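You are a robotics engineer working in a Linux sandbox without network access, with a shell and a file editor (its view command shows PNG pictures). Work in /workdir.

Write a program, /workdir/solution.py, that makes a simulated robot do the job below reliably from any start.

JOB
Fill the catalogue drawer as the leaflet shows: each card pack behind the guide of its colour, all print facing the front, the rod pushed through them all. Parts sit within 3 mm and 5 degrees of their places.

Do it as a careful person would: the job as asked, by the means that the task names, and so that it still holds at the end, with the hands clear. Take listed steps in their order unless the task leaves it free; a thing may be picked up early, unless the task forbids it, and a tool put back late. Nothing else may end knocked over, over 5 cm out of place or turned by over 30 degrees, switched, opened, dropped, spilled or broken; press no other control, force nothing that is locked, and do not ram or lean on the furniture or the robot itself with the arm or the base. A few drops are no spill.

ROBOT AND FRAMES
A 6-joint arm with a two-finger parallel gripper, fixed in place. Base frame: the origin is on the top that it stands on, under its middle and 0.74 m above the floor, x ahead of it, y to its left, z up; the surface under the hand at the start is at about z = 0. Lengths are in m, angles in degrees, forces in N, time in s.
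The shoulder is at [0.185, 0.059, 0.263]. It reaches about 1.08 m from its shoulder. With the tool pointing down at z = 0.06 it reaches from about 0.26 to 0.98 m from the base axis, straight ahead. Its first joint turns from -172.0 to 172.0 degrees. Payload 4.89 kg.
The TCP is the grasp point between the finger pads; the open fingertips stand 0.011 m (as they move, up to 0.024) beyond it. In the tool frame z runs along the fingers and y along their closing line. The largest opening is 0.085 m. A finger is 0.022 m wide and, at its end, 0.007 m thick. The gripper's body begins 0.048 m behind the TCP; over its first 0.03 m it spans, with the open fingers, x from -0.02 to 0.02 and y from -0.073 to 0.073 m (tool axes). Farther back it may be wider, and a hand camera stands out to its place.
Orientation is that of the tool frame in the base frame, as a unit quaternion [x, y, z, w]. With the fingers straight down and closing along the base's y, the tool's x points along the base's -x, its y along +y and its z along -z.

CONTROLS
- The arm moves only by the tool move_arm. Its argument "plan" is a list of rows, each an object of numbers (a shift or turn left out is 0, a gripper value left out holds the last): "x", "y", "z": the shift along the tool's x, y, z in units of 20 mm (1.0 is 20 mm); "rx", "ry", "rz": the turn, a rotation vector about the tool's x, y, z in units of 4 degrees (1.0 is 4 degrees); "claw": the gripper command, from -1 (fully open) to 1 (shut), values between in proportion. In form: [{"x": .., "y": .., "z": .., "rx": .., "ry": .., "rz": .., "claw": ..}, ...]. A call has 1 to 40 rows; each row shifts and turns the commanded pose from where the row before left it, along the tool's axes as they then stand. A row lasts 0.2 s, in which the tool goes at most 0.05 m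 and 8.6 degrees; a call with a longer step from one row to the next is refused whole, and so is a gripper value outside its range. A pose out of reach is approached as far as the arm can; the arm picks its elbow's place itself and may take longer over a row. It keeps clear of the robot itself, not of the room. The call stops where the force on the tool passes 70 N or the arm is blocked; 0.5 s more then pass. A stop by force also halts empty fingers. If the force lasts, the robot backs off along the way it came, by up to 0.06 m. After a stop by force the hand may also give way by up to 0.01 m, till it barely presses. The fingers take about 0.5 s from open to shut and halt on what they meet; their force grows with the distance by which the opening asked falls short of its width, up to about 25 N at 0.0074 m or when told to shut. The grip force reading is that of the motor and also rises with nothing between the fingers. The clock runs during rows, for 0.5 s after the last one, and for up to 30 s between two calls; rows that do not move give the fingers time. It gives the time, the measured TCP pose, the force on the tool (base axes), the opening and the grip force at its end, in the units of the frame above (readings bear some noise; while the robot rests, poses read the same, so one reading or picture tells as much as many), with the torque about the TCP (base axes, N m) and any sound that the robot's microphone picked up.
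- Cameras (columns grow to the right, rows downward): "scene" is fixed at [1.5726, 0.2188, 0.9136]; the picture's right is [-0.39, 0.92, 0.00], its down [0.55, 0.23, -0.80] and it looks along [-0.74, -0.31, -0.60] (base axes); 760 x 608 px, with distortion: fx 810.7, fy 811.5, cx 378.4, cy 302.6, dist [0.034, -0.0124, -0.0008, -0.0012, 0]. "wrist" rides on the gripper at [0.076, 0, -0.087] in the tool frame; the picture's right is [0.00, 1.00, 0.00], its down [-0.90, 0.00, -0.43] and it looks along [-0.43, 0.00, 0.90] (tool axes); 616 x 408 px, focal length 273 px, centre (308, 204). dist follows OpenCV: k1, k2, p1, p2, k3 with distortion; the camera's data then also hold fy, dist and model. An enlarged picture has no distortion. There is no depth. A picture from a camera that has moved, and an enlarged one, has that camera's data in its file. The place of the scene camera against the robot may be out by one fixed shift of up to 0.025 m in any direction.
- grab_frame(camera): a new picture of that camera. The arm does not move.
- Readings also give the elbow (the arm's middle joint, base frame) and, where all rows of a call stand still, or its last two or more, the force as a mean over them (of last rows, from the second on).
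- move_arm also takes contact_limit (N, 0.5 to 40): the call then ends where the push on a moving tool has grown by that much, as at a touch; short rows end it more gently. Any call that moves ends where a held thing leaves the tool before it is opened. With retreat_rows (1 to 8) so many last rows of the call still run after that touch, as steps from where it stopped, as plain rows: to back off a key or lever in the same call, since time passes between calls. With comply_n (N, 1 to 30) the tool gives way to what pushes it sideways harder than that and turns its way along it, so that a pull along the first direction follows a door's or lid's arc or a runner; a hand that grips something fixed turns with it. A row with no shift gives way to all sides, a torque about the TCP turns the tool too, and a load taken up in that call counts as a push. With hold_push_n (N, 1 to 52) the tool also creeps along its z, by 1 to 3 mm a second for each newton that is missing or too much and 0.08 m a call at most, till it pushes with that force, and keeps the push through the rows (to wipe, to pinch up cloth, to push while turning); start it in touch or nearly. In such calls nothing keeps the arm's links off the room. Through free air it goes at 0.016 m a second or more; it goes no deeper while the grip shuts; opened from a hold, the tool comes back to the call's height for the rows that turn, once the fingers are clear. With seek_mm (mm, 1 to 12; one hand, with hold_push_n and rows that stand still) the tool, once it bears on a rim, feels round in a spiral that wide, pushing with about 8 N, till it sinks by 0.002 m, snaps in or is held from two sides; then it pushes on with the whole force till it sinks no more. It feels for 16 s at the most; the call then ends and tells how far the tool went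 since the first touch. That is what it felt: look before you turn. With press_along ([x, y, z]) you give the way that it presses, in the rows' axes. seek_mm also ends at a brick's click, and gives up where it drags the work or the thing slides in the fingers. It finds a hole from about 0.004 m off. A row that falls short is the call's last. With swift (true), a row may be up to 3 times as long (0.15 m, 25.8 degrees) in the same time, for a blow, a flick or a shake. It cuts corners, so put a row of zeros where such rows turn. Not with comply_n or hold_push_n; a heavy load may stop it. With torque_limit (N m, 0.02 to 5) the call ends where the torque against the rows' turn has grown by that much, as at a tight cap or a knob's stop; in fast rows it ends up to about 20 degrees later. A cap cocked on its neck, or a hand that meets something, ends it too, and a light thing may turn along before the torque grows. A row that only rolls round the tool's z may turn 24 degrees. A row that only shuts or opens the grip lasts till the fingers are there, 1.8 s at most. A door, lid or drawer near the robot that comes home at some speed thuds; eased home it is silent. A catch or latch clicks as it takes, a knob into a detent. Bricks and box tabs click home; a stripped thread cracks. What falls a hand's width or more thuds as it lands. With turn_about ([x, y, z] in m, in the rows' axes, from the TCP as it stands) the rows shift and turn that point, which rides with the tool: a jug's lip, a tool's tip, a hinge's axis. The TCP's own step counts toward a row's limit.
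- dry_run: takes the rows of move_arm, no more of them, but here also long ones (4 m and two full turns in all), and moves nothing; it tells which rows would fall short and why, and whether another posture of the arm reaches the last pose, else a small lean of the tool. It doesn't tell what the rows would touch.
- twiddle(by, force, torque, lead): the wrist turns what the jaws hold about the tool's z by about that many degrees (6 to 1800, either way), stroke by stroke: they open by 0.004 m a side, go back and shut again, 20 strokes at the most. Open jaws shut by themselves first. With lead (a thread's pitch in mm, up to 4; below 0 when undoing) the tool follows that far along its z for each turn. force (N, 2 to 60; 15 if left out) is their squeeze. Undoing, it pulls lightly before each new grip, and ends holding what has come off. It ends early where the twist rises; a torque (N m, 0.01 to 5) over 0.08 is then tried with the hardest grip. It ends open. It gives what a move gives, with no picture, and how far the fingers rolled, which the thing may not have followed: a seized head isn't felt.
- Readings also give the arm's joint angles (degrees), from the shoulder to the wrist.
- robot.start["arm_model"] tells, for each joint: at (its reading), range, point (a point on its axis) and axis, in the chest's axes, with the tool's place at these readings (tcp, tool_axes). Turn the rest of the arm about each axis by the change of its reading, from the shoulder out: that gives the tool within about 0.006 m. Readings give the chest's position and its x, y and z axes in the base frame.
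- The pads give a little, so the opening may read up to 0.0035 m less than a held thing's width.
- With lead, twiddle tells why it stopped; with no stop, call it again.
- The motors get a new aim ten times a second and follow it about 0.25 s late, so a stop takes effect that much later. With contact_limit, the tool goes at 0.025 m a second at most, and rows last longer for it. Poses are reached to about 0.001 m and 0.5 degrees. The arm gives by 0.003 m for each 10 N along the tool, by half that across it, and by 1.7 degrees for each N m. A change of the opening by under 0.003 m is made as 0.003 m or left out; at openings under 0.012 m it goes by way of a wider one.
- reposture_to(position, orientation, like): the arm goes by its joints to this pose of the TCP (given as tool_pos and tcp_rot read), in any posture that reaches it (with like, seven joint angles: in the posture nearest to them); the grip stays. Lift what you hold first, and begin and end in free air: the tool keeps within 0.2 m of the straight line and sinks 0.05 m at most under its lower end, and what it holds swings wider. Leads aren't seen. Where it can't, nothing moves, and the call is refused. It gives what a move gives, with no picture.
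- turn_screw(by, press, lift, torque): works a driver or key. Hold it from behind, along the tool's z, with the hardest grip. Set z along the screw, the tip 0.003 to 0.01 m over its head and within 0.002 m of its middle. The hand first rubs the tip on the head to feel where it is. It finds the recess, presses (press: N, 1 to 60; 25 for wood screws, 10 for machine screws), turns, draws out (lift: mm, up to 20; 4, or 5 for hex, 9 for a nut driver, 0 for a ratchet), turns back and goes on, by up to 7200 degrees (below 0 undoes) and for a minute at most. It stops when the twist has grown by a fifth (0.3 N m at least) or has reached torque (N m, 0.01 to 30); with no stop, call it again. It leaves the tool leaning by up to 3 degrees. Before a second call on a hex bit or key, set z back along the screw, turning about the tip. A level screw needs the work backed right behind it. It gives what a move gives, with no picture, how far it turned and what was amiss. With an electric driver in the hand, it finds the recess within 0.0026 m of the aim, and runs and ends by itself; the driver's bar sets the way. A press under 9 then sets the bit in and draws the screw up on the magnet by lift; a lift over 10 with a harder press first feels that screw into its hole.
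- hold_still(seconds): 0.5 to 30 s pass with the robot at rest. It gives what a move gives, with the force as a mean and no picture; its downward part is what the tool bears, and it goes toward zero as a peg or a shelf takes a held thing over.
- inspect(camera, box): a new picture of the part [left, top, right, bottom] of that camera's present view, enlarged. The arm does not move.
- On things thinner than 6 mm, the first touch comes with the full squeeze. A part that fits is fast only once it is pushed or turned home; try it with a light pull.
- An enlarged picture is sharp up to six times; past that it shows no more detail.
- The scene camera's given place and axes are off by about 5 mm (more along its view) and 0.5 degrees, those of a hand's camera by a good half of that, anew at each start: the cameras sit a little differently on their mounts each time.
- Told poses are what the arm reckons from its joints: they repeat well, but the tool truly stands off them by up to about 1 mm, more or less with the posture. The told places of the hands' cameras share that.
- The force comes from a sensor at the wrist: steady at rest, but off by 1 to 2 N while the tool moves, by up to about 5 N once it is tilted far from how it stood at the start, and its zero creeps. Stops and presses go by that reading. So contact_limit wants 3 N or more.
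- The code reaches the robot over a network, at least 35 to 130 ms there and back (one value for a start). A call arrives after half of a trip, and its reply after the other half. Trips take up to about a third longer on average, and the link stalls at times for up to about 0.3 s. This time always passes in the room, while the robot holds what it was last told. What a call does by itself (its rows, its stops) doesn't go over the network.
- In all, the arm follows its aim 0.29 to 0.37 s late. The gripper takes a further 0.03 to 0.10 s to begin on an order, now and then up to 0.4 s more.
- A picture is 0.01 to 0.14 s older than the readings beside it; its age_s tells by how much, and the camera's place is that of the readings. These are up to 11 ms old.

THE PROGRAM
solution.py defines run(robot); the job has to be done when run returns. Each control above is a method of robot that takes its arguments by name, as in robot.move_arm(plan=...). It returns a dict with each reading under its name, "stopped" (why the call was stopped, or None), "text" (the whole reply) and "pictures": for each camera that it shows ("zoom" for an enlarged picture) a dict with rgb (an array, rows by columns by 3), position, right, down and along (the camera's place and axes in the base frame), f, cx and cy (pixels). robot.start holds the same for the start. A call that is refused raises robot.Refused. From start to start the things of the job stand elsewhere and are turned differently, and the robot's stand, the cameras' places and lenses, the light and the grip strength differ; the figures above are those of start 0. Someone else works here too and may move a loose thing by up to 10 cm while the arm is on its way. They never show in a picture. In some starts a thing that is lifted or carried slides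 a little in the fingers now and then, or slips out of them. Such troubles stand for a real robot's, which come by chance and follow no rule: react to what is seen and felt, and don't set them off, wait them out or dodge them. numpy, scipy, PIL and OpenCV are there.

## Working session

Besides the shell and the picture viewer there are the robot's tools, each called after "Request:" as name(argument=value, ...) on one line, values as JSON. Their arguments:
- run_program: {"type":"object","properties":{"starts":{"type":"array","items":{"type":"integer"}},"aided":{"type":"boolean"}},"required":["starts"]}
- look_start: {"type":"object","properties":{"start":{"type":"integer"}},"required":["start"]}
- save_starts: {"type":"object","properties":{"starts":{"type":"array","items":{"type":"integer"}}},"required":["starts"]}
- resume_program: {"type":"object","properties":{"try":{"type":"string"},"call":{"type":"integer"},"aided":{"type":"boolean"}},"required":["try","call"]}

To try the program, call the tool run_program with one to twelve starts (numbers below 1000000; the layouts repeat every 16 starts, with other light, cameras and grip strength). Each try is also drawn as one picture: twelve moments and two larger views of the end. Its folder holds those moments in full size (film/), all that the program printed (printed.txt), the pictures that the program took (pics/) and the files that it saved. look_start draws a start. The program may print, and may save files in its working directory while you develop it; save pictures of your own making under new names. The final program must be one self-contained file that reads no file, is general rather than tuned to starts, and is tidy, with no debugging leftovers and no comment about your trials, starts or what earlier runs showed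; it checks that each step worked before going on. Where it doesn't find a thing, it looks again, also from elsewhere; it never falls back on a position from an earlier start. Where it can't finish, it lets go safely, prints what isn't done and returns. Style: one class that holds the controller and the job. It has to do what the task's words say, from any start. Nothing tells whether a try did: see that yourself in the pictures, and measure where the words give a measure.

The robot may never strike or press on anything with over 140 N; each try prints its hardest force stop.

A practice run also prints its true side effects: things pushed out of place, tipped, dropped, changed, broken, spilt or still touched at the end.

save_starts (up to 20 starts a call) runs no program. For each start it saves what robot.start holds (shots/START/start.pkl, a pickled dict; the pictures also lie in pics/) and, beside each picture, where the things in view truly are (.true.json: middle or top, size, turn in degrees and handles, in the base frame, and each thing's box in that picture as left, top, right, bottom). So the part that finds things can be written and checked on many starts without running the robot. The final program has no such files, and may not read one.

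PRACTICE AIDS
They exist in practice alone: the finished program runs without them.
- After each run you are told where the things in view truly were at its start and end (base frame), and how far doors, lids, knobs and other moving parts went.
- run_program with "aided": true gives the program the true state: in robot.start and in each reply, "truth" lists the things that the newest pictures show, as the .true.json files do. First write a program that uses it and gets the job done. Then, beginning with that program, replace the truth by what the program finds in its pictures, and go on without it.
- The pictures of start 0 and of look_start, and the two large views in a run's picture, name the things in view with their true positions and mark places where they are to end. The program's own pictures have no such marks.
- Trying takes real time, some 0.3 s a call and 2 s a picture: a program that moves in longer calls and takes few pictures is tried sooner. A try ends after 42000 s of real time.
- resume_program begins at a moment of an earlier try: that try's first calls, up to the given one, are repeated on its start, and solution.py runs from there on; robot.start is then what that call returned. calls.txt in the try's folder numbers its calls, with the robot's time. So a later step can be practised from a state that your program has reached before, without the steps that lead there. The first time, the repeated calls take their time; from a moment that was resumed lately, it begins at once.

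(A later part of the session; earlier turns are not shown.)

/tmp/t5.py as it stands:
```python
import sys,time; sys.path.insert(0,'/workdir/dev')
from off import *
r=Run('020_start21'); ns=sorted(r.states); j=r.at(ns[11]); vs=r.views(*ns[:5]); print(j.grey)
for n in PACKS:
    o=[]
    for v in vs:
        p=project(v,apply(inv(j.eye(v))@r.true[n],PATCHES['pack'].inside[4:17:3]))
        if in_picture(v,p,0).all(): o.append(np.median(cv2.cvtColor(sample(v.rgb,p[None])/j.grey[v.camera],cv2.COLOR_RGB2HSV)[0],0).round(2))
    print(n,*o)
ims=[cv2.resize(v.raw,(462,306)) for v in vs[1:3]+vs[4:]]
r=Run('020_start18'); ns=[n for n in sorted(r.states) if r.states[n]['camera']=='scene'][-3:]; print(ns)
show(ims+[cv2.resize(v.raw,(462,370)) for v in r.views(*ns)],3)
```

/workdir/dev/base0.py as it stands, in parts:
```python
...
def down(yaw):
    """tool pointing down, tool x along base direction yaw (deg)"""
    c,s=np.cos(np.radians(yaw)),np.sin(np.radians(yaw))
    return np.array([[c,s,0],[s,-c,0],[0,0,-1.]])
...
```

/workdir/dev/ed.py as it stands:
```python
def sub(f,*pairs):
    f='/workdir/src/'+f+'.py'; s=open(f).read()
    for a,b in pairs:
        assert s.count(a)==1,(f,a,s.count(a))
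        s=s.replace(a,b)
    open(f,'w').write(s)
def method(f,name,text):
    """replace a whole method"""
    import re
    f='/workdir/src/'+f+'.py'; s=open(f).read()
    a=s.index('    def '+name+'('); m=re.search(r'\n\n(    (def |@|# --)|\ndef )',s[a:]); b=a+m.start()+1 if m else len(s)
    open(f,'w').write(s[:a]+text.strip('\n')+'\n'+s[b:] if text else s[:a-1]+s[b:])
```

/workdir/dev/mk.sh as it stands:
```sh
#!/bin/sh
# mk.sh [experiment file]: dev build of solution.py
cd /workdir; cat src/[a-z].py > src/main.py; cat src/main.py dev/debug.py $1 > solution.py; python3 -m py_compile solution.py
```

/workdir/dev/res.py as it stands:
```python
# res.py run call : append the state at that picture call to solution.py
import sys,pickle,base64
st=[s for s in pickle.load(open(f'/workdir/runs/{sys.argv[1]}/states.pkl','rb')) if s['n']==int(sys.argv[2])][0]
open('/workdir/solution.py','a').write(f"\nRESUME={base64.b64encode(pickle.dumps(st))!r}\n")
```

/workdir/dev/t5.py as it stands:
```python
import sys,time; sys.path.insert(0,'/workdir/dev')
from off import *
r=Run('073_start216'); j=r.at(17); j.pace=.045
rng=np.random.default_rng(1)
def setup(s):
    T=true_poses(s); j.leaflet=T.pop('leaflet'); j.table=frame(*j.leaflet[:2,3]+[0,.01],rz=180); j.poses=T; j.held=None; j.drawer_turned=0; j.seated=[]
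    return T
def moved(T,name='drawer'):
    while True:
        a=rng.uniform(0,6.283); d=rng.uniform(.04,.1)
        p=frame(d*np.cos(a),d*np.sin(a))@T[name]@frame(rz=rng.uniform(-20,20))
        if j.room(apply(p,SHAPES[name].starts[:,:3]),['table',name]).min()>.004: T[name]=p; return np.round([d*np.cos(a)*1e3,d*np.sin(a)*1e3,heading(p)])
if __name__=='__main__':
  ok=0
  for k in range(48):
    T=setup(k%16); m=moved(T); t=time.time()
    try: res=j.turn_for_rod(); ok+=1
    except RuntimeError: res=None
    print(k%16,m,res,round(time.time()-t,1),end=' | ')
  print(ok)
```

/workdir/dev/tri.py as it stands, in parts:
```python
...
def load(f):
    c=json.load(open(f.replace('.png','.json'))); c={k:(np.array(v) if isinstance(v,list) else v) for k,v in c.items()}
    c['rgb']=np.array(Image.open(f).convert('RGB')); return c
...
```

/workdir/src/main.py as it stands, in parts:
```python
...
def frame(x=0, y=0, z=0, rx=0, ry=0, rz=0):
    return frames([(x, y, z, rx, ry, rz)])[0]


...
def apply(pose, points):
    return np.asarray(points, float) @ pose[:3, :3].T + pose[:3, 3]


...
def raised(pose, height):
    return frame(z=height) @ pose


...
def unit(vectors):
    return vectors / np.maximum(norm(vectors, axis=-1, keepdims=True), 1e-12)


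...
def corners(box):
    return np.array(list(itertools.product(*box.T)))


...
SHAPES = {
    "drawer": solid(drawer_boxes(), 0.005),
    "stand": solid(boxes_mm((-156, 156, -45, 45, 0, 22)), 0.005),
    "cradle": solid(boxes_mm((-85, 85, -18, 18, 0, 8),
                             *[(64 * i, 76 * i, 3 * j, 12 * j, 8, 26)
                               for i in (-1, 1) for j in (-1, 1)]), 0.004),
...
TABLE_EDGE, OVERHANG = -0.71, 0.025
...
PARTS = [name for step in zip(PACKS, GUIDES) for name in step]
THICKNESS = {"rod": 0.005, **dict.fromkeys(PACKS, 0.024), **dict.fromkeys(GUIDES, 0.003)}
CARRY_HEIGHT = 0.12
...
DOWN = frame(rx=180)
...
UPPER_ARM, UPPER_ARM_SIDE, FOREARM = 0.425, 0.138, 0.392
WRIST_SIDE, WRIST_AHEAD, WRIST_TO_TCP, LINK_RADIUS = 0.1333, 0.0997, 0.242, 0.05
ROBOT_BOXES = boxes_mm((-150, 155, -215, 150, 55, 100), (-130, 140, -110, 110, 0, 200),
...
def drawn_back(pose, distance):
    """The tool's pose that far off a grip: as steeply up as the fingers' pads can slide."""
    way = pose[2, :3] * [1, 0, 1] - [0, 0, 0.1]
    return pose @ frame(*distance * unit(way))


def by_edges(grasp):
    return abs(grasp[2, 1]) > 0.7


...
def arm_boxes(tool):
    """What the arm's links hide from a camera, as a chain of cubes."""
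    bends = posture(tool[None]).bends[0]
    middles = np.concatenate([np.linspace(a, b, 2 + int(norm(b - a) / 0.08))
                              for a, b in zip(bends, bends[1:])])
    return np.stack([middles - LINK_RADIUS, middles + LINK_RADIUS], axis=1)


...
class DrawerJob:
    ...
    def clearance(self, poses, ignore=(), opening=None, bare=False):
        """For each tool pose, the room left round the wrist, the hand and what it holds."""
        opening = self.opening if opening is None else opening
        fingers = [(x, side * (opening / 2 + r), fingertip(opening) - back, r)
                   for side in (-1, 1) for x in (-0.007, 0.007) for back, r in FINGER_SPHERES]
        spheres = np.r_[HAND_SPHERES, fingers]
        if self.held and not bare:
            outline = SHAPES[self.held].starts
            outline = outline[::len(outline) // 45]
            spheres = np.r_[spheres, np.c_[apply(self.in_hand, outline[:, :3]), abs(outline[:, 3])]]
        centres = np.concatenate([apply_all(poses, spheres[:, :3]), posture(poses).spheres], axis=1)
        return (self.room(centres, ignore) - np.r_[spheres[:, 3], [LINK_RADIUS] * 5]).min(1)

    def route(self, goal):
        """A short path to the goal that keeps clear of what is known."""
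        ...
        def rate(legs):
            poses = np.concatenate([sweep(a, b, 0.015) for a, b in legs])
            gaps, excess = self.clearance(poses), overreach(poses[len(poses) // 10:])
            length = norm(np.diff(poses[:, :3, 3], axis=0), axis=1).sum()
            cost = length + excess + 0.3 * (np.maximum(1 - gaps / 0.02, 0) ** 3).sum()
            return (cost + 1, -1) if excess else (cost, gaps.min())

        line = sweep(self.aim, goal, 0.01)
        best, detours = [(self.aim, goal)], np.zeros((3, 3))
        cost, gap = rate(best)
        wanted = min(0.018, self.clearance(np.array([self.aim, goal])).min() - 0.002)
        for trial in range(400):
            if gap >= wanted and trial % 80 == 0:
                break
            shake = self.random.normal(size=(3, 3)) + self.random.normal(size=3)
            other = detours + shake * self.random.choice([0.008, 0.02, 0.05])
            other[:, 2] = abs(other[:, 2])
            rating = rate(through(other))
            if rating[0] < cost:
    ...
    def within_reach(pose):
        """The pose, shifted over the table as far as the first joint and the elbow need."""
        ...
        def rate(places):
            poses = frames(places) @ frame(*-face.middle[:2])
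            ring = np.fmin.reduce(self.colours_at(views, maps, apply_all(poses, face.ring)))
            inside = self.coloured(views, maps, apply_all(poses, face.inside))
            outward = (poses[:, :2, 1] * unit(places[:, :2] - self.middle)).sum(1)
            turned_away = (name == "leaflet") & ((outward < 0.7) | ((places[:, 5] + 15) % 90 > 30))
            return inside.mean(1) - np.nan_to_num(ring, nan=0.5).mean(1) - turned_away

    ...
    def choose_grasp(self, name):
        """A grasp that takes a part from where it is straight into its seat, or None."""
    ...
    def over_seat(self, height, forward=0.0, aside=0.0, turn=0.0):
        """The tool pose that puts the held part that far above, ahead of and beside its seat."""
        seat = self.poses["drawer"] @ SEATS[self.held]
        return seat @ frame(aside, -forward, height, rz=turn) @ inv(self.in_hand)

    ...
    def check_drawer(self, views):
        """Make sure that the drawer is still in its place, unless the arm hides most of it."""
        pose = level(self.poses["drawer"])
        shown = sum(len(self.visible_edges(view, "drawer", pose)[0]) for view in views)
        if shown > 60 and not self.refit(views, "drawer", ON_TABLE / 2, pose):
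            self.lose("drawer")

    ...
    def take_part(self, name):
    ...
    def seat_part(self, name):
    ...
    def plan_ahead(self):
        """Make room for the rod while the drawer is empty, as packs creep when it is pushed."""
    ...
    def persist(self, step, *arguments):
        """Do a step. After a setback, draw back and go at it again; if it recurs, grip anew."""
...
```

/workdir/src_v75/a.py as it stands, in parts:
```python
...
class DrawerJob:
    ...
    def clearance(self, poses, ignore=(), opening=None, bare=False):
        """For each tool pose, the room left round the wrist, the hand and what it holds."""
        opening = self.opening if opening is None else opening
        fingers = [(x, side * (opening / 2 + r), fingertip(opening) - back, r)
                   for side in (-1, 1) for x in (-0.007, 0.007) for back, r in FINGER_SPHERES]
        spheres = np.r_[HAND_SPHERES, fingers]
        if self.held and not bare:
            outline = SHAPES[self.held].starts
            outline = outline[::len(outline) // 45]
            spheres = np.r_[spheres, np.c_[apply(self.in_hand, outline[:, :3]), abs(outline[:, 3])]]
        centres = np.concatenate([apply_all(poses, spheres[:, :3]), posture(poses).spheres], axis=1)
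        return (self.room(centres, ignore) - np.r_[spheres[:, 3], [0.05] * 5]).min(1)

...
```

View /tmp/o.png

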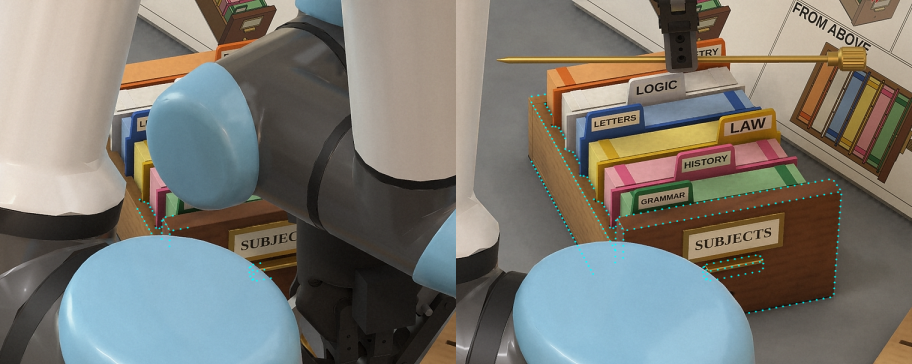

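```bash
cd /workdir/dev && python3 - <<'E'
from ed import *
sub('a',('WRIST_SIDE, WRIST_AHEAD, WRIST_TO_TCP, LINK_RADIUS = 0.1333, 0.0997, 0.242, 0.05','WRIST_SIDE, WRIST_AHEAD, WRIST_TO_TCP = 0.1333, 0.0997, 0.242'),
('[LINK_RADIUS] * 5','[0.05] * 5'),('middles - LINK_RADIUS, middles + LINK_RADIUS','middles - 0.06, middles + 0.06'))
sub('c',('shown > 60','shown > 120'))
E
cat > t8.py <<'E'
from t5 import *
import multiprocessing as mp
def one(s):
    out=[]
    for name in ('orange pack','pink pack','blue guide','white guide','yellow guide'):
        T=setup(s); j.random=np.random.default_rng(s)
        j.middle=np.array([.5,-.3])+j.random.uniform(-.06,.06,2)
        along=apply(inv(j.table),[*j.middle,0])[0]
        for x,roll in itertools.product((0,-.06,-.15),(0,180)):
            j.held=None
            pose=frame(rx=90)@frame(rz=roll); box=apply(pose,corners(SHAPES[name].bounds))
            place=j.poses[name]=j.table@frame(*[along+x,TABLE_EDGE-OVERHANG,0]-box.min(0))@pose
            g=j.choose_grasp(name)
            if g is None: out.append('-'); continue
            j.opening=THICKNESS[name]+.009
            j.aim=j.tool=frame(*place[:2,3]+[.05,-.05],.145,rz=180+j.random.uniform(-100,100))@DOWN
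            try: a=len(j.route(j.within_reach(drawn_back(place@g,.04))))
            except RuntimeError: a='X'
            j.held=name;j.in_hand=inv(g);j.opening=THICKNESS[name]; j.aim=j.tool=j.within_reach(raised(place@g,.1265))
            try: b=len(j.route(j.over_seat(CARRY_HEIGHT)))
            except RuntimeError: b='X'
            out.append(f'{a}/{b}')
        out.append('|')
    return s,' '.join(out)
if __name__=='__main__':
    with mp.Pool(os.cpu_count()) as p:
        for r in p.imap(one,range(16)): print(*r,flush=True)
E
nproc; time OMP_NUM_THREADS=1 timeout 560 python3 t8.py
```

```text
2
0 20/41 40/18 18/40 43/18 24/44 26/17 | 20/39 40/18 18/38 43/18 24/43 26/17 | 21/39 40/18 18/45 40/18 29/42 36/18 | 20/39 32/18 18/41 38/18 28/44 41/17 | 20/36 41/18 17/39 43/18 23/42 30/17 |
1 17/43 36/18 22/41 40/18 35/40 36/18 | 17/41 36/18 22/43 40/18 35/37 36/18 | 18/39 22/18 33/45 38/18 19/40 32/18 | 17/43 42/18 22/42 36/18 25/42 25/18 | 17/42 42/18 20/40 35/18 24/43 25/17 |
2 29/38 29/19 24/39 28/18 33/43 33/18 | 29/39 29/19 24/39 28/18 33/47 31/18 | 29/42 42/19 18/44 44/19 33/42 43/18 | 29/38 29/19 25/42 28/18 18/41 28/18 | 29/40 19/18 21/40 40/18 32/38 26/18 |
3 29/44 36/17 32/42 41/17 21/43 43/16 | 29/41 43/17 20/41 42/17 19/X 34/16 | 30/43 36/17 28/39 45/17 29/41 45/16 | 29/44 44/17 18/46 41/17 21/44 43/16 | 28/40 38/17 18/47 43/17 21/43 25/17 |
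4 35/45 40/18 36/43 34/18 26/40 25/18 | 35/43 40/18 36/42 34/18 26/38 25/18 | 35/45 41/18 37/39 45/18 - 30/18 | 34/45 41/18 37/42 35/18 27/41 25/18 | 34/42 41/18 36/41 34/18 26/41 - |
5 23/44 28/18 39/41 42/18 18/47 21/17 | 23/46 28/18 39/41 42/18 18/46 21/17 | 23/45 28/18 39/36 42/18 18/40 41/18 | 22/45 28/18 36/41 29/18 19/51 26/17 | 22/44 28/18 36/42 29/18 19/43 41/17 |
6 19/38 23/21 20/40 45/21 19/41 30/21 | 19/37 23/21 20/39 45/21 19/36 25/21 | 19/37 22/21 19/36 45/21 18/37 35/21 | 19/36 23/21 19/36 45/21 18/38 35/21 | 19/36 23/22 20/44 29/21 19/36 37/20 |
7 29/42 45/18 19/41 26/17 25/41 35/17 | 29/45 45/18 19/46 40/17 19/41 35/17 | 30/41 45/18 27/39 36/18 28/47 42/17 | 29/44 30/18 26/43 29/17 18/43 40/17 | 28/49 43/17 26/42 35/17 28/45 30/18 |
8 18/42 32/16 33/44 36/16 17/45 26/15 | 18/43 43/16 20/46 28/16 35/46 34/16 | 19/54 28/16 33/43 36/16 18/44 26/16 | 18/43 32/16 20/43 28/16 34/43 44/15 | 18/43 43/17 36/48 31/17 37/43 35/18 |
9 26/52 34/16 32/46 37/16 35/40 32/16 | 26/50 34/16 32/49 36/16 19/49 22/17 | 26/50 35/16 32/44 36/16 23/45 39/16 | 26/52 35/16 23/41 21/16 19/43 35/16 | 25/55 34/17 23/44 21/18 19/46 33/18 |
10 31/43 20/20 24/40 32/20 19/41 43/19 | 31/41 30/20 19/38 32/20 19/37 43/19 | 32/40 39/20 39/37 25/20 27/43 28/20 | 31/39 39/20 36/42 26/20 27/37 28/19 | 31/40 19/20 24/41 32/20 18/43 35/19 |
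11 24/45 32/18 18/48 39/18 31/52 22/17 | 24/43 32/18 18/56 39/18 31/46 22/17 | 25/40 44/18 32/43 32/18 27/42 19/17 | 24/46 45/18 31/52 32/18 19/41 22/17 | 23/46 42/18 18/44 26/18 19/43 21/19 |
12 18/41 32/17 20/43 31/17 19/52 36/17 | 18/44 39/17 21/47 32/17 20/43 36/17 | 18/40 32/18 20/39 29/17 19/48 21/17 | 18/45 33/17 25/40 35/17 18/53 22/17 | 17/48 34/17 25/42 28/18 31/52 40/18 |
real	9m20.013s
user	0m0.515s
sys	0m0.095s
```

```bash
cd /workdir/dev && python3 - <<'E'
from ed import *
sub('a',('''def by_edges(grasp):''','''def upright(pose):
    """The tool's pose well above the table, tipped the shortest way till it points down."""
    tip = unit(np.cross(pose[:3, 2], [0, 0, -1])) * np.degrees(np.arccos(min(-pose[2, 2], 1)))
    return frame(*pose[:2, 3], max(pose[2, 3], 0.2), *tip) @ frame(*-pose[:3, 3]) @ pose


def by_edges(grasp):'''),
('''        best, detours = [(self.aim, goal)], np.zeros((3, 3))
        cost, gap = rate(best)
''','''        stops = [upright(end) for end in (self.aim, goal) if end[2, 2] > -0.5]
        ways = [[(self.aim, goal)]] + [[(self.aim, stop), (stop, goal)] for stop in stops]
        (cost, gap), best = min(((rate(way), way) for way in ways), key=lambda rated: rated[0])
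        detours = np.zeros((3, 3))
'''))
E
sed -i 's/for name in (.orange pack.,.pink pack.,.blue guide.,.white guide.,.yellow guide.)/for name in ("pink pack","blue guide")/; s/    out=\[\]/    out=[]; t0=time.time()/; s/return s,. .\.join(out)/return s," ".join(out),round(time.time()-t0)/' t8.py; time OMP_NUM_THREADS=1 timeout 560 python3 t8.py
```

```text
0 31/33 54/18 27/34 32/18 25/36 37/17 | 31/33 53/18 28/33 32/18 25/33 37/18 | 1
1 28/35 31/18 25/35 45/18 29/36 45/18 | 29/34 31/18 25/35 44/18 29/35 45/18 | 1
2 27/35 52/19 24/36 36/18 28/36 54/18 | 27/35 51/19 25/35 36/19 28/35 54/18 | 1
3 27/34 40/17 30/35 44/17 25/37 52/16 | 27/34 39/17 31/34 44/17 25/34 52/16 | 1
4 32/35 53/18 25/36 46/18 29/37 51/18 | 32/34 52/18 25/34 46/18 - 35/18 | 1
5 25/36 48/18 31/35 45/18 25/36 53/17 | 25/34 48/18 30/34 45/18 25/35 53/18 | 1
6 24/35 45/21 33/35 40/21 25/36 47/21 | 25/35 45/21 33/35 40/21 26/35 47/21 | 1
7 27/37 50/18 25/36 33/17 32/36 34/17 | 28/34 49/18 25/34 34/18 32/36 34/17 | 1
8 25/35 36/16 30/37 46/16 25/36 45/16 | 25/35 35/16 30/36 46/16 25/36 46/16 | 1
9 25/36 35/16 27/37 32/16 31/38 31/17 | 25/35 36/16 27/35 32/16 31/37 31/16 | 1
10 29/37 52/20 25/37 51/20 26/37 33/19 | 29/35 52/20 25/35 51/20 26/37 33/20 | 1
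11 24/36 54/18 29/37 32/18 31/37 52/17 | 24/35 53/18 29/36 31/18 31/37 52/17 | 1
12 27/36 50/17 25/37 50/17 25/37 52/17 | 28/35 50/18 25/35 50/17 26/35 52/17 | 1
13 28/36 49/18 30/36 31/18 25/37 54/18 | 29/35 48/18 30/36 32/18 25/36 55/18 | 1
14 26/35 33/18 25/36 41/18 28/37 36/18 | 26/35 34/18 25/34 41/18 29/35 36/18 | 1
15 25/35 54/18 25/36 52/17 27/36 46/17 | 25/33 53/18 25/33 52/18 27/34 46/17 | 1
real	0m8.398s
user	0m15.176s
sys	0m0.185s
```

```bash
cd /workdir && cat > dev/x20.py <<'E'
def experiment(job):
    job.plan_ahead()
    for name in PARTS: job.persist(job.file_part, name)
    job.persist(job.thread_rod); job.persist(job.check_all); print(len(job.seated))
E
python3 -c "
import pickle
print([s['n'] for s in pickle.load(open('runs/075_start225/states.pkl','rb'))][:25])"; sh dev/mk.sh dev/x20.py; python3 dev/res.py 075_start225 44
```

```text
[4, 6, 8, 10, 11, 13, 15, 17, 19, 20, 22, 24, 26, 28, 30, 32, 39, 41, 44, 46, 49, 55, 56, 57, 62]
```

Request:
resume_program(try="075_start225", call=44, aided=true)

```text
start 225: the program ran to its end; ended at 875 s after 418 calls; force stops 0; side effects: none; picture: runs/077_start225/film.png
truly, at the start (base frame, m): catalogue drawer middle [0.492, -0.298, 0.044], turned 177.0 degrees; green card pack middle [0.694, -0.292, 0.038], turned 177.0 degrees; green guide board middle [0.116, -0.338, 0.053], turned 178.0 degrees; pink card pack middle [0.916, -0.124, 0.038], turned -147.0 degrees; pink guide board middle [0.277, -0.314, 0.053], turned 178.0 degrees; yellow card pack middle [0.722, -0.377, 0.038], turned 152.0 degrees; yellow guide board middle [0.274, -0.374, 0.053], turned 178.0 degrees; blue card pack middle [0.863, -0.368, 0.038], turned -27.0 degrees; blue guide board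 middle [0.117, -0.308, 0.053], turned 178.0 degrees; white card pack middle [0.73, -0.165, 0.038], turned -179.0 degrees; white guide board middle [0.114, -0.368, 0.053], turned 178.0 degrees; orange card pack middle [0.857, -0.264, 0.038], turned -160.0 degrees; orange guide board middle [0.275, -0.344, 0.053], turned 178.0 degrees; brass drawer rod middle [0.335, -0.072, 0.022], turned -151.0 degrees; rod cradle middle [0.317, -0.082, 0.013], turned -151.0 degrees
truly, at the end (base frame, m): catalogue drawer middle [0.476, -0.311, 0.044], turned 165.0 degrees; green card pack middle [0.407, -0.293, 0.044], turned -106.0 degrees; green guide board middle [0.391, -0.288, 0.054], turned -105.0 degrees; pink card pack middle [0.438, -0.301, 0.044], turned -105.0 degrees; pink guide board middle [0.422, -0.297, 0.054], turned -105.0 degrees; yellow card pack middle [0.47, -0.31, 0.044], turned -105.0 degrees; yellow guide board middle [0.454, -0.306, 0.054], turned -105.0 degrees; blue card pack middle [0.502, -0.318, 0.044], turned -106.0 degrees; blue guide board middle [0.486, -0.313, 0.054], turned -105.0 degrees; white card pack middle [0.533, -0.327, 0.044], turned -105.0 degrees; white guide board middle [0.517, -0.323, 0.054], turned -105.0 degrees; orange card pack middle [0.566, -0.336, 0.044], turned -105.0 degrees; orange guide board middle [0.549, -0.332, 0.054], turned -105.0 degrees; leaflet middle [0.567, -0.56, 0.133], turned -177.0 degrees; rod cradle middle [0.317, -0.082, 0.013], turned -151.0 degrees; slotted stand middle [0.193, -0.337, 0.011], turned 179.0 degrees
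Trying again: the pink guide isn't where it was.
13
```

```bash
cd /workdir && grep -nE "^> (turn_drawer|clear_way|locate_guides|locate_fallen)|^!" runs/077_start225/log.txt | head -20; n=$(grep -n "^> turn_drawer" runs/077_start225/log.txt | head -1 | cut -d: -f1); tail -n +$n runs/077_start225/log.txt | cut -c1-200 | head -18; grep -B6 -m1 "^! pick" runs/077_start225/log.txt | cut -c1-200
```

```text
2:> locate_guides [] (after call 0)
34:> clear_way [] (after call 8)
43:> turn_drawer [np.int64(-17)] (after call 12)
498:! locate_guide: RuntimeError("the pink guide isn't where it was")
499:! file_part: RuntimeError("the pink guide isn't where it was")
502:> locate_guides [] (after call 250)
513:> locate_fallen ['pink guide'] (after call 254)
705:> clear_way [] (after call 344)
> turn_drawer [np.int64(-17)] (after call 12)
  #13 t=180 move 1  p=[ 487.9 -395.2  218.1] w=0.0 F=[-0.1, 0.3, -0.5] M=[-0.07, -0.01, 0.01]   
  #14 t=185 move 22  p=[ 366.7 -445.4  144.5] w=0.0 F=[0.3, 0.2, -0.3] M=[-0.02, 0.05, 0.03]   
measure0 drawer pics [15] match 0.89 moved [-0.03 -0.06 -0.02  0.    0.01 -0.01] ERR [-0.9  0.2 -0. ] yaw 0.1 tilt 0 cpu 0.0
measure drawer pics [15] match 0.89 moved [-0.04 -0.06 -0.02  0.    0.01 -0.01] ERR [-0.9  0.2 -0. ] yaw 0.1 tilt 0 cpu 0.3
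  #16 t=188 move 8 {'contact_limit': 4} p=[ 366.7 -445.3   94.3] w=0.0 F=[0.2, -0.1, 0.0] M=[0.01, 0.03, 0.02]   
  #17 t=193 move 23 {'contact_limit': 25} p=[ 353.4 -369.    94.5] w=0.0 F=[-0.1, -1.9, -0.4] M=[-0.01, 0.01, 0.02]   
  #18 t=194 move 2  p=[ 350.4 -375.7   94.1] w=0.0 F=[-0.1, 0.2, -0.3] M=[-0.05, -0.02, 0.01]   
  #19 t=196 move 5  p=[ 350.6 -375.6  118.9] w=0.0 F=[-0.4, -0.1, -0.6] M=[0.01, -0.05, 0.01]   
  #20 t=198 move 5  p=[ 350.6 -375.5  183.6] w=0.0 F=[0.0, -0.1, -0.6] M=[0.03, -0.01, 0.0]   
> locate_drawer [] (after call 20)
  #21 t=203 move 23  p=[ 479.  -362.   216.5] w=0.0 F=[-0.5, 0.2, -0.3] M=[-0.03, -0.07, -0.01]   
  #23 t=208 move 22  p=[ 496.  -282.5  216.3] w=0.0 F=[-0.3, -0.1, -0.4] M=[-0.01, -0.04, 0.02]   
measure0 drawer pics [22, 24] match 0.23 moved [ 0.38 -0.25 -0.23 -0.05 -0.   -0.23] ERR [ 1.4 -7.6 -0.2] yaw -4.2 tilt 0 cpu 0.0
measure drawer pics [22, 24] match 0.81 moved [ 4.71 -6.41 -0.26  0.05 -0.    3.46] ERR [-0.7 -0.2 -0.3] yaw -0.5 tilt 0 cpu 0.6
measure drawer pics [22, 24] match 0.81 moved [21.24 -6.41 -0.23  0.05  0.01  3.47] ERR [-0.7 -0.2 -0.2] yaw -0.5 tilt 0 cpu 0.6
measure drawer pics [22, 24] match 0.46 moved [ 4.81 -8.45 -0.33  0.01 -0.08  3.47] ERR [31.2 -9.  -0.3] yaw -0.4 tilt 0 cpu 0.5
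measure drawer pics [22, 24] match 0.80 moved [-11.79  -6.42  -0.28   0.05  -0.     3.46] ERR [-0.7 -0.2 -0.3] yaw -0.5 tilt 0 cpu 0.6
```

```bash
cd /workdir && cat > dev/x21.py <<'E'
def experiment(job):
    job.take_part('orange pack'); job.seat_part('orange pack'); print('ok')
E
sh dev/mk.sh dev/x21.py; python3 dev/res.py 075_start231 119
```

```text
(no output)
```

Request:
resume_program(try="075_start231", call=119, aided=true)

```text
start 231: the program ran to its end; ended at 311 s after 20 calls; force stops 0; side effects: none; picture: runs/078_start231/film.png
truly, at the start (base frame, m): catalogue drawer middle [0.461, -0.358, 0.044], turned 179.0 degrees; green card pack middle [0.704, -0.363, 0.038], turned -164.0 degrees; green guide board middle [0.075, -0.402, 0.053], turned 164.0 degrees; pink card pack middle [0.823, -0.171, 0.038], turned -177.0 degrees; pink guide board middle [0.237, -0.416, 0.053], turned 164.0 degrees; yellow card pack middle [0.676, -0.459, 0.038], turned -172.0 degrees; yellow guide board middle [0.221, -0.474, 0.053], turned 164.0 degrees; blue card pack middle [0.855, -0.474, 0.038], turned 159.0 degrees; blue guide board middle [0.083, -0.373, 0.053], turned 164.0 degrees; white card pack middle [0.631, -0.18, 0.038], turned -156.0 degrees; white guide board middle [0.067, -0.431, 0.053], turned 164.0 degrees; orange card pack middle [0.851, -0.256, 0.038], turned -158.0 degrees; orange guide board middle [0.229, -0.445, 0.053], turned 164.0 degrees; brass drawer rod middle [0.288, -0.117, 0.022], turned -172.0 degrees; slotted stand middle [0.152, -0.423, 0.011], turned 164.0 degrees; leaflet middle [0.555, -0.606, 0.133], turned -178.0 degrees
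truly, at the end (base frame, m): catalogue drawer middle [0.459, -0.352, 0.044], turned 176.0 degrees; green card pack middle [0.704, -0.363, 0.038], turned -164.0 degrees; green guide board middle [0.075, -0.402, 0.053], turned 164.0 degrees; pink card pack middle [0.822, -0.169, 0.038], turned -175.0 degrees; pink guide board middle [0.237, -0.416, 0.053], turned 164.0 degrees; yellow card pack middle [0.676, -0.459, 0.038], turned -172.0 degrees; yellow guide board middle [0.221, -0.474, 0.053], turned 164.0 degrees; blue card pack middle [0.855, -0.474, 0.038], turned 159.0 degrees; blue guide board middle [0.083, -0.373, 0.053], turned 164.0 degrees; white card pack middle [0.631, -0.18, 0.038], turned -156.0 degrees; white guide board middle [0.067, -0.431, 0.053], turned 164.0 degrees; orange card pack middle [0.552, -0.358, 0.044], turned -94.0 degrees; orange guide board middle [0.229, -0.445, 0.053], turned 164.0 degrees; brass drawer rod middle [0.288, -0.117, 0.022], turned -172.0 degrees; leaflet middle [0.555, -0.606, 0.133], turned -178.0 degrees; rod cradle middle [0.268, -0.119, 0.013], turned -172.0 degrees
ok
```

Request:
save_starts(starts=[400,401,402,403,404,405,406,407,408,409,410,411,412,413,414,415,416,417,418,419])

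```text
shots/400: start.pkl, pics/000_scene.true.json, pics/000_wrist.true.json
shots/401: start.pkl, pics/000_scene.true.json, pics/000_wrist.true.json
shots/402: start.pkl, pics/000_scene.true.json, pics/000_wrist.true.json
shots/403: start.pkl, pics/000_scene.true.json, pics/000_wrist.true.json
shots/404: start.pkl, pics/000_scene.true.json, pics/000_wrist.true.json
shots/405: start.pkl, pics/000_scene.true.json, pics/000_wrist.true.json
shots/406: start.pkl, pics/000_scene.true.json, pics/000_wrist.true.json
shots/407: start.pkl, pics/000_scene.true.json, pics/000_wrist.true.json
shots/408: start.pkl, pics/000_scene.true.json, pics/000_wrist.true.json
shots/409: start.pkl, pics/000_scene.true.json, pics/000_wrist.true.json
shots/410: start.pkl, pics/000_scene.true.json, pics/000_wrist.true.json
shots/411: start.pkl, pics/000_scene.true.json, pics/000_wrist.true.json
shots/412: start.pkl, pics/000_scene.true.json, pics/000_wrist.true.json
shots/413: start.pkl, pics/000_scene.true.json, pics/000_wrist.true.json
shots/414: start.pkl, pics/000_scene.true.json, pics/000_wrist.true.json
shots/415: start.pkl, pics/000_scene.true.json, pics/000_wrist.true.json
shots/416: start.pkl, pics/000_scene.true.json, pics/000_wrist.true.json
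shots/417: start.pkl, pics/000_scene.true.json, pics/000_wrist.true.json
shots/418: start.pkl, pics/000_scene.true.json, pics/000_wrist.true.json
shots/419: start.pkl, pics/000_scene.true.json, pics/000_wrist.true.json
```

Request:
save_starts(starts=[420,421,422,423,424,425,426,427,428,429,430,431,432,433,434,435,436,437,438,439])

```text
shots/420: start.pkl, pics/000_scene.true.json, pics/000_wrist.true.json
shots/421: start.pkl, pics/000_scene.true.json, pics/000_wrist.true.json
shots/422: start.pkl, pics/000_scene.true.json, pics/000_wrist.true.json
shots/423: start.pkl, pics/000_scene.true.json, pics/000_wrist.true.json
shots/424: start.pkl, pics/000_scene.true.json, pics/000_wrist.true.json
shots/425: start.pkl, pics/000_scene.true.json, pics/000_wrist.true.json
shots/426: start.pkl, pics/000_scene.true.json, pics/000_wrist.true.json
shots/427: start.pkl, pics/000_scene.true.json, pics/000_wrist.true.json
shots/428: start.pkl, pics/000_scene.true.json, pics/000_wrist.true.json
shots/429: start.pkl, pics/000_scene.true.json, pics/000_wrist.true.json
shots/430: start.pkl, pics/000_scene.true.json, pics/000_wrist.true.json
shots/431: start.pkl, pics/000_scene.true.json, pics/000_wrist.true.json
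shots/432: start.pkl, pics/000_scene.true.json, pics/000_wrist.true.json
shots/433: start.pkl, pics/000_scene.true.json, pics/000_wrist.true.json
shots/434: start.pkl, pics/000_scene.true.json, pics/000_wrist.true.json
shots/435: start.pkl, pics/000_scene.true.json, pics/000_wrist.true.json
shots/436: start.pkl, pics/000_scene.true.json, pics/000_wrist.true.json
shots/437: start.pkl, pics/000_scene.true.json, pics/000_wrist.true.json
shots/438: start.pkl, pics/000_scene.true.json, pics/000_wrist.true.json
shots/439: start.pkl, pics/000_scene.true.json, pics/000_wrist.true.json
```

Request:
save_starts(starts=[440,441,442,443,444,445,446,447,448,449,450,451,452,453,454,455,456,457,458,459])

```text
shots/440: start.pkl, pics/000_scene.true.json, pics/000_wrist.true.json
shots/441: start.pkl, pics/000_scene.true.json, pics/000_wrist.true.json
shots/442: start.pkl, pics/000_scene.true.json, pics/000_wrist.true.json
shots/443: start.pkl, pics/000_scene.true.json, pics/000_wrist.true.json
shots/444: start.pkl, pics/000_scene.true.json, pics/000_wrist.true.json
shots/445: start.pkl, pics/000_scene.true.json, pics/000_wrist.true.json
shots/446: start.pkl, pics/000_scene.true.json, pics/000_wrist.true.json
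shots/447: start.pkl, pics/000_scene.true.json, pics/000_wrist.true.json
shots/448: start.pkl, pics/000_scene.true.json, pics/000_wrist.true.json
shots/449: start.pkl, pics/000_scene.true.json, pics/000_wrist.true.json
shots/450: start.pkl, pics/000_scene.true.json, pics/000_wrist.true.json
shots/451: start.pkl, pics/000_scene.true.json, pics/000_wrist.true.json
shots/452: start.pkl, pics/000_scene.true.json, pics/000_wrist.true.json
shots/453: start.pkl, pics/000_scene.true.json, pics/000_wrist.true.json
shots/454: start.pkl, pics/000_scene.true.json, pics/000_wrist.true.json
shots/455: start.pkl, pics/000_scene.true.json, pics/000_wrist.true.json
shots/456: start.pkl, pics/000_scene.true.json, pics/000_wrist.true.json
shots/457: start.pkl, pics/000_scene.true.json, pics/000_wrist.true.json
shots/458: start.pkl, pics/000_scene.true.json, pics/000_wrist.true.json
shots/459: start.pkl, pics/000_scene.true.json, pics/000_wrist.true.json
```

Request:
save_starts(starts=[460,461,462,463,464,465,466,467,468,469,470,471,472,473,474,475,476,477,478,479])

```text
shots/460: start.pkl, pics/000_scene.true.json, pics/000_wrist.true.json
shots/461: start.pkl, pics/000_scene.true.json, pics/000_wrist.true.json
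shots/462: start.pkl, pics/000_scene.true.json, pics/000_wrist.true.json
shots/463: start.pkl, pics/000_scene.true.json, pics/000_wrist.true.json
shots/464: start.pkl, pics/000_scene.true.json, pics/000_wrist.true.json
shots/465: start.pkl, pics/000_scene.true.json, pics/000_wrist.true.json
shots/466: start.pkl, pics/000_scene.true.json, pics/000_wrist.true.json
shots/467: start.pkl, pics/000_scene.true.json, pics/000_wrist.true.json
shots/468: start.pkl, pics/000_scene.true.json, pics/000_wrist.true.json
shots/469: start.pkl, pics/000_scene.true.json, pics/000_wrist.true.json
shots/470: start.pkl, pics/000_scene.true.json, pics/000_wrist.true.json
shots/471: start.pkl, pics/000_scene.true.json, pics/000_wrist.true.json
shots/472: start.pkl, pics/000_scene.true.json, pics/000_wrist.true.json
shots/473: start.pkl, pics/000_scene.true.json, pics/000_wrist.true.json
shots/474: start.pkl, pics/000_scene.true.json, pics/000_wrist.true.json
shots/475: start.pkl, pics/000_scene.true.json, pics/000_wrist.true.json
shots/476: start.pkl, pics/000_scene.true.json, pics/000_wrist.true.json
shots/477: start.pkl, pics/000_scene.true.json, pics/000_wrist.true.json
shots/478: start.pkl, pics/000_scene.true.json, pics/000_wrist.true.json
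shots/479: start.pkl, pics/000_scene.true.json, pics/000_wrist.true.json
```

```bash
cd /workdir && python3 - <<'E'
import pickle,glob,json,numpy as np
rows=[]
for f in glob.glob('shots/*/start.pkl'):
    s=pickle.load(open(f,'rb')); n=int(f.split('/')[1]); c=s['pictures']['scene']; p=np.array(c['position']); a=np.array(c['along'])
    m=p[:2]+a[:2]*(0.05-p[2])/a[2]
    rows.append((round(np.degrees(np.arctan2(-a[1],-a[0]))),round(np.degrees(np.arcsin(-a[2]))),n,p.round(2).tolist(),m.round(2).tolist(),round(c['f']), round(c['f']/np.linalg.norm(p-[*m,.05]))))
rows.sort()
for r in rows[:2]+rows[-9:]: print(r)
print('middles',np.min([r[4] for r in rows],0),np.max([r[4] for r in rows],0))
print('elev',sorted((r[1],r[2]) for r in rows)[:3],sorted((r[1],r[2]) for r in rows)[-3:])
print('scale',sorted((r[6],r[2]) for r in rows)[:3],sorted((r[6],r[2]) for r in rows)[-3:])
E
```

```text
(12, 39, 451, [1.2, -0.01, 0.69], [0.43, -0.18], 644, 636)
(12, 46, 473, [1.23, -0.1, 0.8], [0.52, -0.25], 605, 578)
(55, 38, 419, [0.95, 0.41, 0.72], [0.46, -0.31], 788, 714)
(55, 39, 114, [1.04, 0.4, 0.77], [0.53, -0.34], 737, 637)
(56, 32, 427, [1.19, 0.64, 0.85], [0.47, -0.44], 811, 531)
(56, 35, 453, [1.07, 0.39, 0.7], [0.54, -0.39], 777, 675)
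(56, 44, 442, [0.97, 0.33, 0.78], [0.55, -0.31], 712, 674)
(61, 60, 130, [0.86, 0.29, 0.97], [0.6, -0.18], 728, 681)
(147, 45, 458, [-0.26, 0.02, 0.84], [0.41, -0.41], 790, 703)
(158, 47, 444, [-0.24, -0.0, 0.82], [0.43, -0.27], 713, 676)
(158, 53, 127, [-0.12, -0.05, 0.82], [0.42, -0.27], 745, 768)
middles [ 0.37 -0.44] [ 0.64 -0.17]
elev [(30, 417), (32, 427), (32, 447)] [(60, 422), (61, 415), (62, 124)]
scale [(341, 469), (429, 411), (430, 417)] [(718, 479), (731, 400), (768, 127)]
```

```bash
cd /workdir && sh dev/mk.sh; awk 'length>100{print FILENAME": "FNR}' src/main.py
```

```text
(no output)
```

Request:
run_program(starts=[127,234,444,458,469], aided=true)

```text
start 127: the program ran to its end; ended at 466 s after 218 calls; force stops 0; side effects: none; picture: runs/083_start127/film.png
truly, at the start (base frame, m): catalogue drawer middle [0.511, -0.285, 0.044], turned -180.0 degrees; green card pack middle [0.72, -0.295, 0.038], turned -178.0 degrees; green guide board middle [0.121, -0.311, 0.053], turned -175.0 degrees; pink card pack middle [0.898, -0.218, 0.038], turned 170.0 degrees; pink guide board middle [0.278, -0.269, 0.053], turned -175.0 degrees; yellow card pack middle [0.797, -0.376, 0.038], turned -33.0 degrees; yellow guide board middle [0.283, -0.328, 0.053], turned -175.0 degrees; blue card pack middle [0.842, -0.508, 0.038], turned -50.0 degrees; blue guide board middle [0.119, -0.281, 0.053], turned -175.0 degrees; white card pack middle [0.742, -0.113, 0.038], turned 142.0 degrees; white guide board middle [0.124, -0.341, 0.053], turned -175.0 degrees; orange card pack middle [0.882, -0.293, 0.038], turned 174.0 degrees; orange guide board middle [0.281, -0.298, 0.053], turned -175.0 degrees; brass drawer rod middle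 [0.314, -0.083, 0.022], turned -176.0 degrees; leaflet middle [0.422, -0.568, 0.133], turned 180.0 degrees; rod cradle middle [0.294, -0.084, 0.013], turned -176.0 degrees
truly, at the end (base frame, m): catalogue drawer middle [0.505, -0.25, 0.044], turned 166.0 degrees; green card pack middle [0.72, -0.295, 0.038], turned -178.0 degrees; green guide board middle [0.121, -0.311, 0.053], turned -175.0 degrees; pink guide board middle [0.278, -0.269, 0.053], turned -175.0 degrees; yellow guide board middle [0.283, -0.328, 0.053], turned -175.0 degrees; blue guide board middle [0.119, -0.281, 0.053], turned -175.0 degrees; white card pack middle [0.742, -0.113, 0.038], turned 142.0 degrees; white guide board middle [0.124, -0.341, 0.053], turned -175.0 degrees; orange card pack middle [0.596, -0.272, 0.044], turned -104.0 degrees; orange guide board middle [0.579, -0.269, 0.054], turned -104.0 degrees; brass drawer rod middle [0.314, -0.083, 0.022], turned -176.0 degrees; leaflet middle [0.422, -0.568, 0.133], turned 180.0 degrees; slotted stand middle [0.201, -0.305, 0.011], turned -175.0 degrees
Trying again: the white pack isn't where it was.
Trying again: the white pack isn't to be seen.
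Trying again: the white pack isn't to be seen.
Trying again: the white pack isn't to be seen.
Trying again: the white pack isn't to be seen.
Trying again: the white pack isn't to be seen.
Stopping: the white pack isn't to be seen.
Not in place: white pack, white guide, blue pack, blue guide, yellow pack, yellow guide, pink pack, pink guide, green pack, green guide, rod.

start 234: the program ran to its end; ended at 720 s after 399 calls; force stops 0; side effects: none; picture: runs/083_start234/film.png
truly, at the start (base frame, m): catalogue drawer middle [0.447, -0.366, 0.044], turned 159.0 degrees; green card pack middle [0.674, -0.348, 0.038], turned 177.0 degrees; green guide board middle [0.024, -0.471, 0.053], turned -156.0 degrees; pink card pack middle [0.834, -0.147, 0.038], turned -178.0 degrees; pink guide board middle [0.158, -0.378, 0.053], turned -156.0 degrees; yellow card pack middle [0.681, -0.433, 0.038], turned -40.0 degrees; yellow guide board middle [0.182, -0.433, 0.053], turned -156.0 degrees; blue card pack middle [0.82, -0.531, 0.038], turned -164.0 degrees; blue guide board middle [0.012, -0.443, 0.053], turned -156.0 degrees; white card pack middle [0.649, -0.185, 0.038], turned 159.0 degrees; white guide board middle [0.036, -0.498, 0.053], turned -156.0 degrees; orange card pack middle [0.819, -0.442, 0.038], turned -156.0 degrees; orange guide board middle [0.17, -0.405, 0.053], turned -156.0 degrees; brass drawer rod middle [0.3, -0.128, 0.022], turned 162.0 degrees; rod cradle middle [0.281, -0.121, 0.013], turned 162.0 degrees; leaflet middle [0.525, -0.597, 0.133], turned 180.0 degrees
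truly, at the end (base frame, m): catalogue drawer middle [0.447, -0.366, 0.044], turned 159.0 degrees; green card pack middle [0.38, -0.339, 0.044], turned -111.0 degrees; green guide board middle [0.365, -0.333, 0.054], turned -111.0 degrees; pink card pack middle [0.41, -0.351, 0.044], turned -111.0 degrees; pink guide board middle [0.395, -0.346, 0.054], turned -111.0 degrees; yellow card pack middle [0.442, -0.364, 0.044], turned -111.0 degrees; yellow guide board middle [0.426, -0.358, 0.054], turned -111.0 degrees; blue card pack middle [0.472, -0.375, 0.044], turned -111.0 degrees; blue guide board middle [0.458, -0.369, 0.054], turned -111.0 degrees; white card pack middle [0.504, -0.387, 0.044], turned -111.0 degrees; white guide board middle [0.488, -0.382, 0.054], turned -111.0 degrees; orange card pack middle [0.534, -0.399, 0.044], turned -111.0 degrees; orange guide board middle [0.519, -0.393, 0.054], turned -111.0 degrees; brass drawer rod middle [0.438, -0.362, 0.017], turned 159.0 degrees; leaflet middle [0.525, -0.597, 0.133], turned 180.0 degrees
The drawer is filled.

start 444: the program ran to its end; ended at 942 s after 523 calls; force stops 0; side effects: none; picture: runs/083_start444/film.png
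truly, at the start (base frame, m): catalogue drawer middle [0.464, -0.369, 0.044], turned -178.0 degrees; green card pack middle [0.669, -0.331, 0.038], turned 179.0 degrees; green guide board middle [0.054, -0.414, 0.053], turned -168.0 degrees; pink card pack middle [0.873, -0.219, 0.038], turned -163.0 degrees; pink guide board middle [0.204, -0.352, 0.053], turned -168.0 degrees; yellow card pack middle [0.715, -0.415, 0.038], turned 137.0 degrees; yellow guide board middle [0.217, -0.411, 0.053], turned -168.0 degrees; blue card pack middle [0.886, -0.443, 0.038], turned -154.0 degrees; blue guide board middle [0.048, -0.385, 0.053], turned -168.0 degrees; white card pack middle [0.617, -0.167, 0.038], turned 16.0 degrees; white guide board middle [0.06, -0.443, 0.053], turned -168.0 degrees; orange card pack middle [0.819, -0.299, 0.038], turned -16.0 degrees; orange guide board middle [0.21, -0.382, 0.053], turned -168.0 degrees; brass drawer rod middle [0.272, -0.094, 0.022], turned 147.0 degrees
truly, at the end (base frame, m): catalogue drawer middle [0.461, -0.402, 0.044], turned -166.0 degrees; green card pack middle [0.392, -0.422, 0.044], turned -75.0 degrees; green guide board middle [0.376, -0.425, 0.054], turned -76.0 degrees; pink card pack middle [0.423, -0.412, 0.044], turned -75.0 degrees; pink guide board middle [0.407, -0.416, 0.054], turned -76.0 degrees; yellow card pack middle [0.455, -0.404, 0.044], turned -76.0 degrees; yellow guide board middle [0.439, -0.409, 0.054], turned -76.0 degrees; blue card pack middle [0.487, -0.397, 0.044], turned -76.0 degrees; blue guide board middle [0.471, -0.401, 0.054], turned -76.0 degrees; white card pack middle [0.52, -0.387, 0.044], turned -76.0 degrees; white guide board middle [0.504, -0.392, 0.054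], turned -76.0 degrees; orange card pack middle [0.552, -0.379, 0.044], turned -75.0 degrees; orange guide board middle [0.535, -0.384, 0.054], turned -75.0 degrees; brass drawer rod middle [0.451, -0.405, 0.017], turned -165.0 degrees; leaflet middle [0.523, -0.603, 0.133], turned -180.0 degrees; slotted stand middle [0.132, -0.398, 0.011], turned -168.0 degrees
Trying again: the green guide doesn't go into its grooves.
Trying again: the green guide doesn't go into its grooves.
The drawer is filled.

start 458: the program ran to its end; ended at 817 s after 467 calls; force stops 0; side effects: none; picture: runs/083_start458/film.png
truly, at the start (base frame, m): catalogue drawer middle [0.447, -0.366, 0.044], turned 159.0 degrees; green card pack middle [0.674, -0.348, 0.038], turned 177.0 degrees; green guide board middle [0.024, -0.471, 0.053], turned -156.0 degrees; pink card pack middle [0.834, -0.147, 0.038], turned -178.0 degrees; pink guide board middle [0.158, -0.378, 0.053], turned -156.0 degrees; yellow card pack middle [0.681, -0.433, 0.038], turned -40.0 degrees; yellow guide board middle [0.182, -0.433, 0.053], turned -156.0 degrees; blue card pack middle [0.82, -0.531, 0.038], turned -164.0 degrees; blue guide board middle [0.012, -0.443, 0.053], turned -156.0 degrees; white card pack middle [0.649, -0.185, 0.038], turned 159.0 degrees; white guide board middle [0.036, -0.498, 0.053], turned -156.0 degrees; orange card pack middle [0.819, -0.442, 0.038], turned -156.0 degrees; orange guide board middle [0.17, -0.405, 0.053], turned -156.0 degrees; brass drawer rod middle [0.3, -0.128, 0.022], turned 162.0 degrees
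truly, at the end (base frame, m): catalogue drawer middle [0.447, -0.366, 0.044], turned 159.0 degrees; green card pack middle [0.384, -0.341, 0.044], turned -111.0 degrees; green guide board middle [0.364, -0.333, 0.054], turned -111.0 degrees; pink card pack middle [0.411, -0.352, 0.044], turned -111.0 degrees; pink guide board middle [0.396, -0.346, 0.054], turned -111.0 degrees; yellow card pack middle [0.441, -0.364, 0.044], turned -111.0 degrees; yellow guide board middle [0.426, -0.358, 0.054], turned -111.0 degrees; blue card pack middle [0.473, -0.376, 0.044], turned -111.0 degrees; blue guide board middle [0.458, -0.37, 0.054], turned -111.0 degrees; white card pack middle [0.504, -0.387, 0.044], turned -111.0 degrees; white guide board middle [0.488, -0.382, 0.054], turned -111.0 degrees; orange card pack middle [0.534, -0.398, 0.044], turned -111.0 degrees; orange guide board middle [0.519, -0.393, 0.054], turned -111.0 degrees; brass drawer rod middle [0.438, -0.362, 0.017], turned 159.0 degrees; leaflet middle [0.525, -0.597, 0.133], turned 180.0 degrees; rod cradle middle [0.28, -0.122, 0.013], turned 162.0 degrees
Trying again: the blue pack isn't where it was.
Trying again: the blue pack isn't to be seen.
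The drawer is filled.

start 469: the program ran to its end; ended at 756 s after 423 calls; force stops 0; side effects: none; picture: runs/083_start469/film.png
truly, at the start (base frame, m): catalogue drawer middle [0.486, -0.33, 0.044], turned 175.0 degrees; green card pack middle [0.752, -0.359, 0.038], turned -179.0 degrees; green guide board middle [0.102, -0.348, 0.053], turned 178.0 degrees; pink card pack middle [0.828, -0.147, 0.038], turned -17.0 degrees; pink guide board middle [0.263, -0.324, 0.053], turned 178.0 degrees; yellow card pack middle [0.736, -0.412, 0.038], turned 174.0 degrees; yellow guide board middle [0.261, -0.384, 0.053], turned 178.0 degrees; blue card pack middle [0.888, -0.5, 0.038], turned -178.0 degrees; blue guide board middle [0.103, -0.318, 0.053], turned 178.0 degrees; white card pack middle [0.717, -0.241, 0.038], turned 36.0 degrees; white guide board middle [0.101, -0.378, 0.053], turned 178.0 degrees; orange card pack middle [0.897, -0.324, 0.038], turned 13.0 degrees; orange guide board middle [0.262, -0.354, 0.053], turned 178.0 degrees; brass drawer rod middle [0.369, -0.134, 0.022], turned 158.0 degrees; rod cradle middle [0.35, -0.126, 0.013], turned 158.0 degrees
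truly, at the end (base frame, m): catalogue drawer middle [0.484, -0.309, 0.044], turned 167.0 degrees; green card pack middle [0.414, -0.294, 0.044], turned -103.0 degrees; green guide board middle [0.399, -0.288, 0.054], turned -103.0 degrees; pink card pack middle [0.446, -0.301, 0.044], turned -103.0 degrees; pink guide board middle [0.43, -0.297, 0.054], turned -103.0 degrees; yellow card pack middle [0.479, -0.308, 0.044], turned -103.0 degrees; yellow guide board middle [0.462, -0.304, 0.054], turned -103.0 degrees; blue card pack middle [0.51, -0.316, 0.044], turned -103.0 degrees; blue guide board middle [0.494, -0.311, 0.054], turned -103.0 degrees; white card pack middle [0.542, -0.323, 0.044], turned -103.0 degrees; white guide board middle [0.526, -0.32, 0.054], turned -103.0 degrees; orange card pack middle [0.575, -0.331, 0.044], turned -103.0 degrees; orange guide board middle [0.559, -0.327, 0.054], turned -103.0 degrees; rod cradle middle [0.35, -0.126, 0.013], turned 158.0 degrees; leaflet middle [0.483, -0.601, 0.133], turned -179.0 degrees; slotted stand middle [0.182, -0.351, 0.011], turned 178.0 degrees
The drawer is filled.
```

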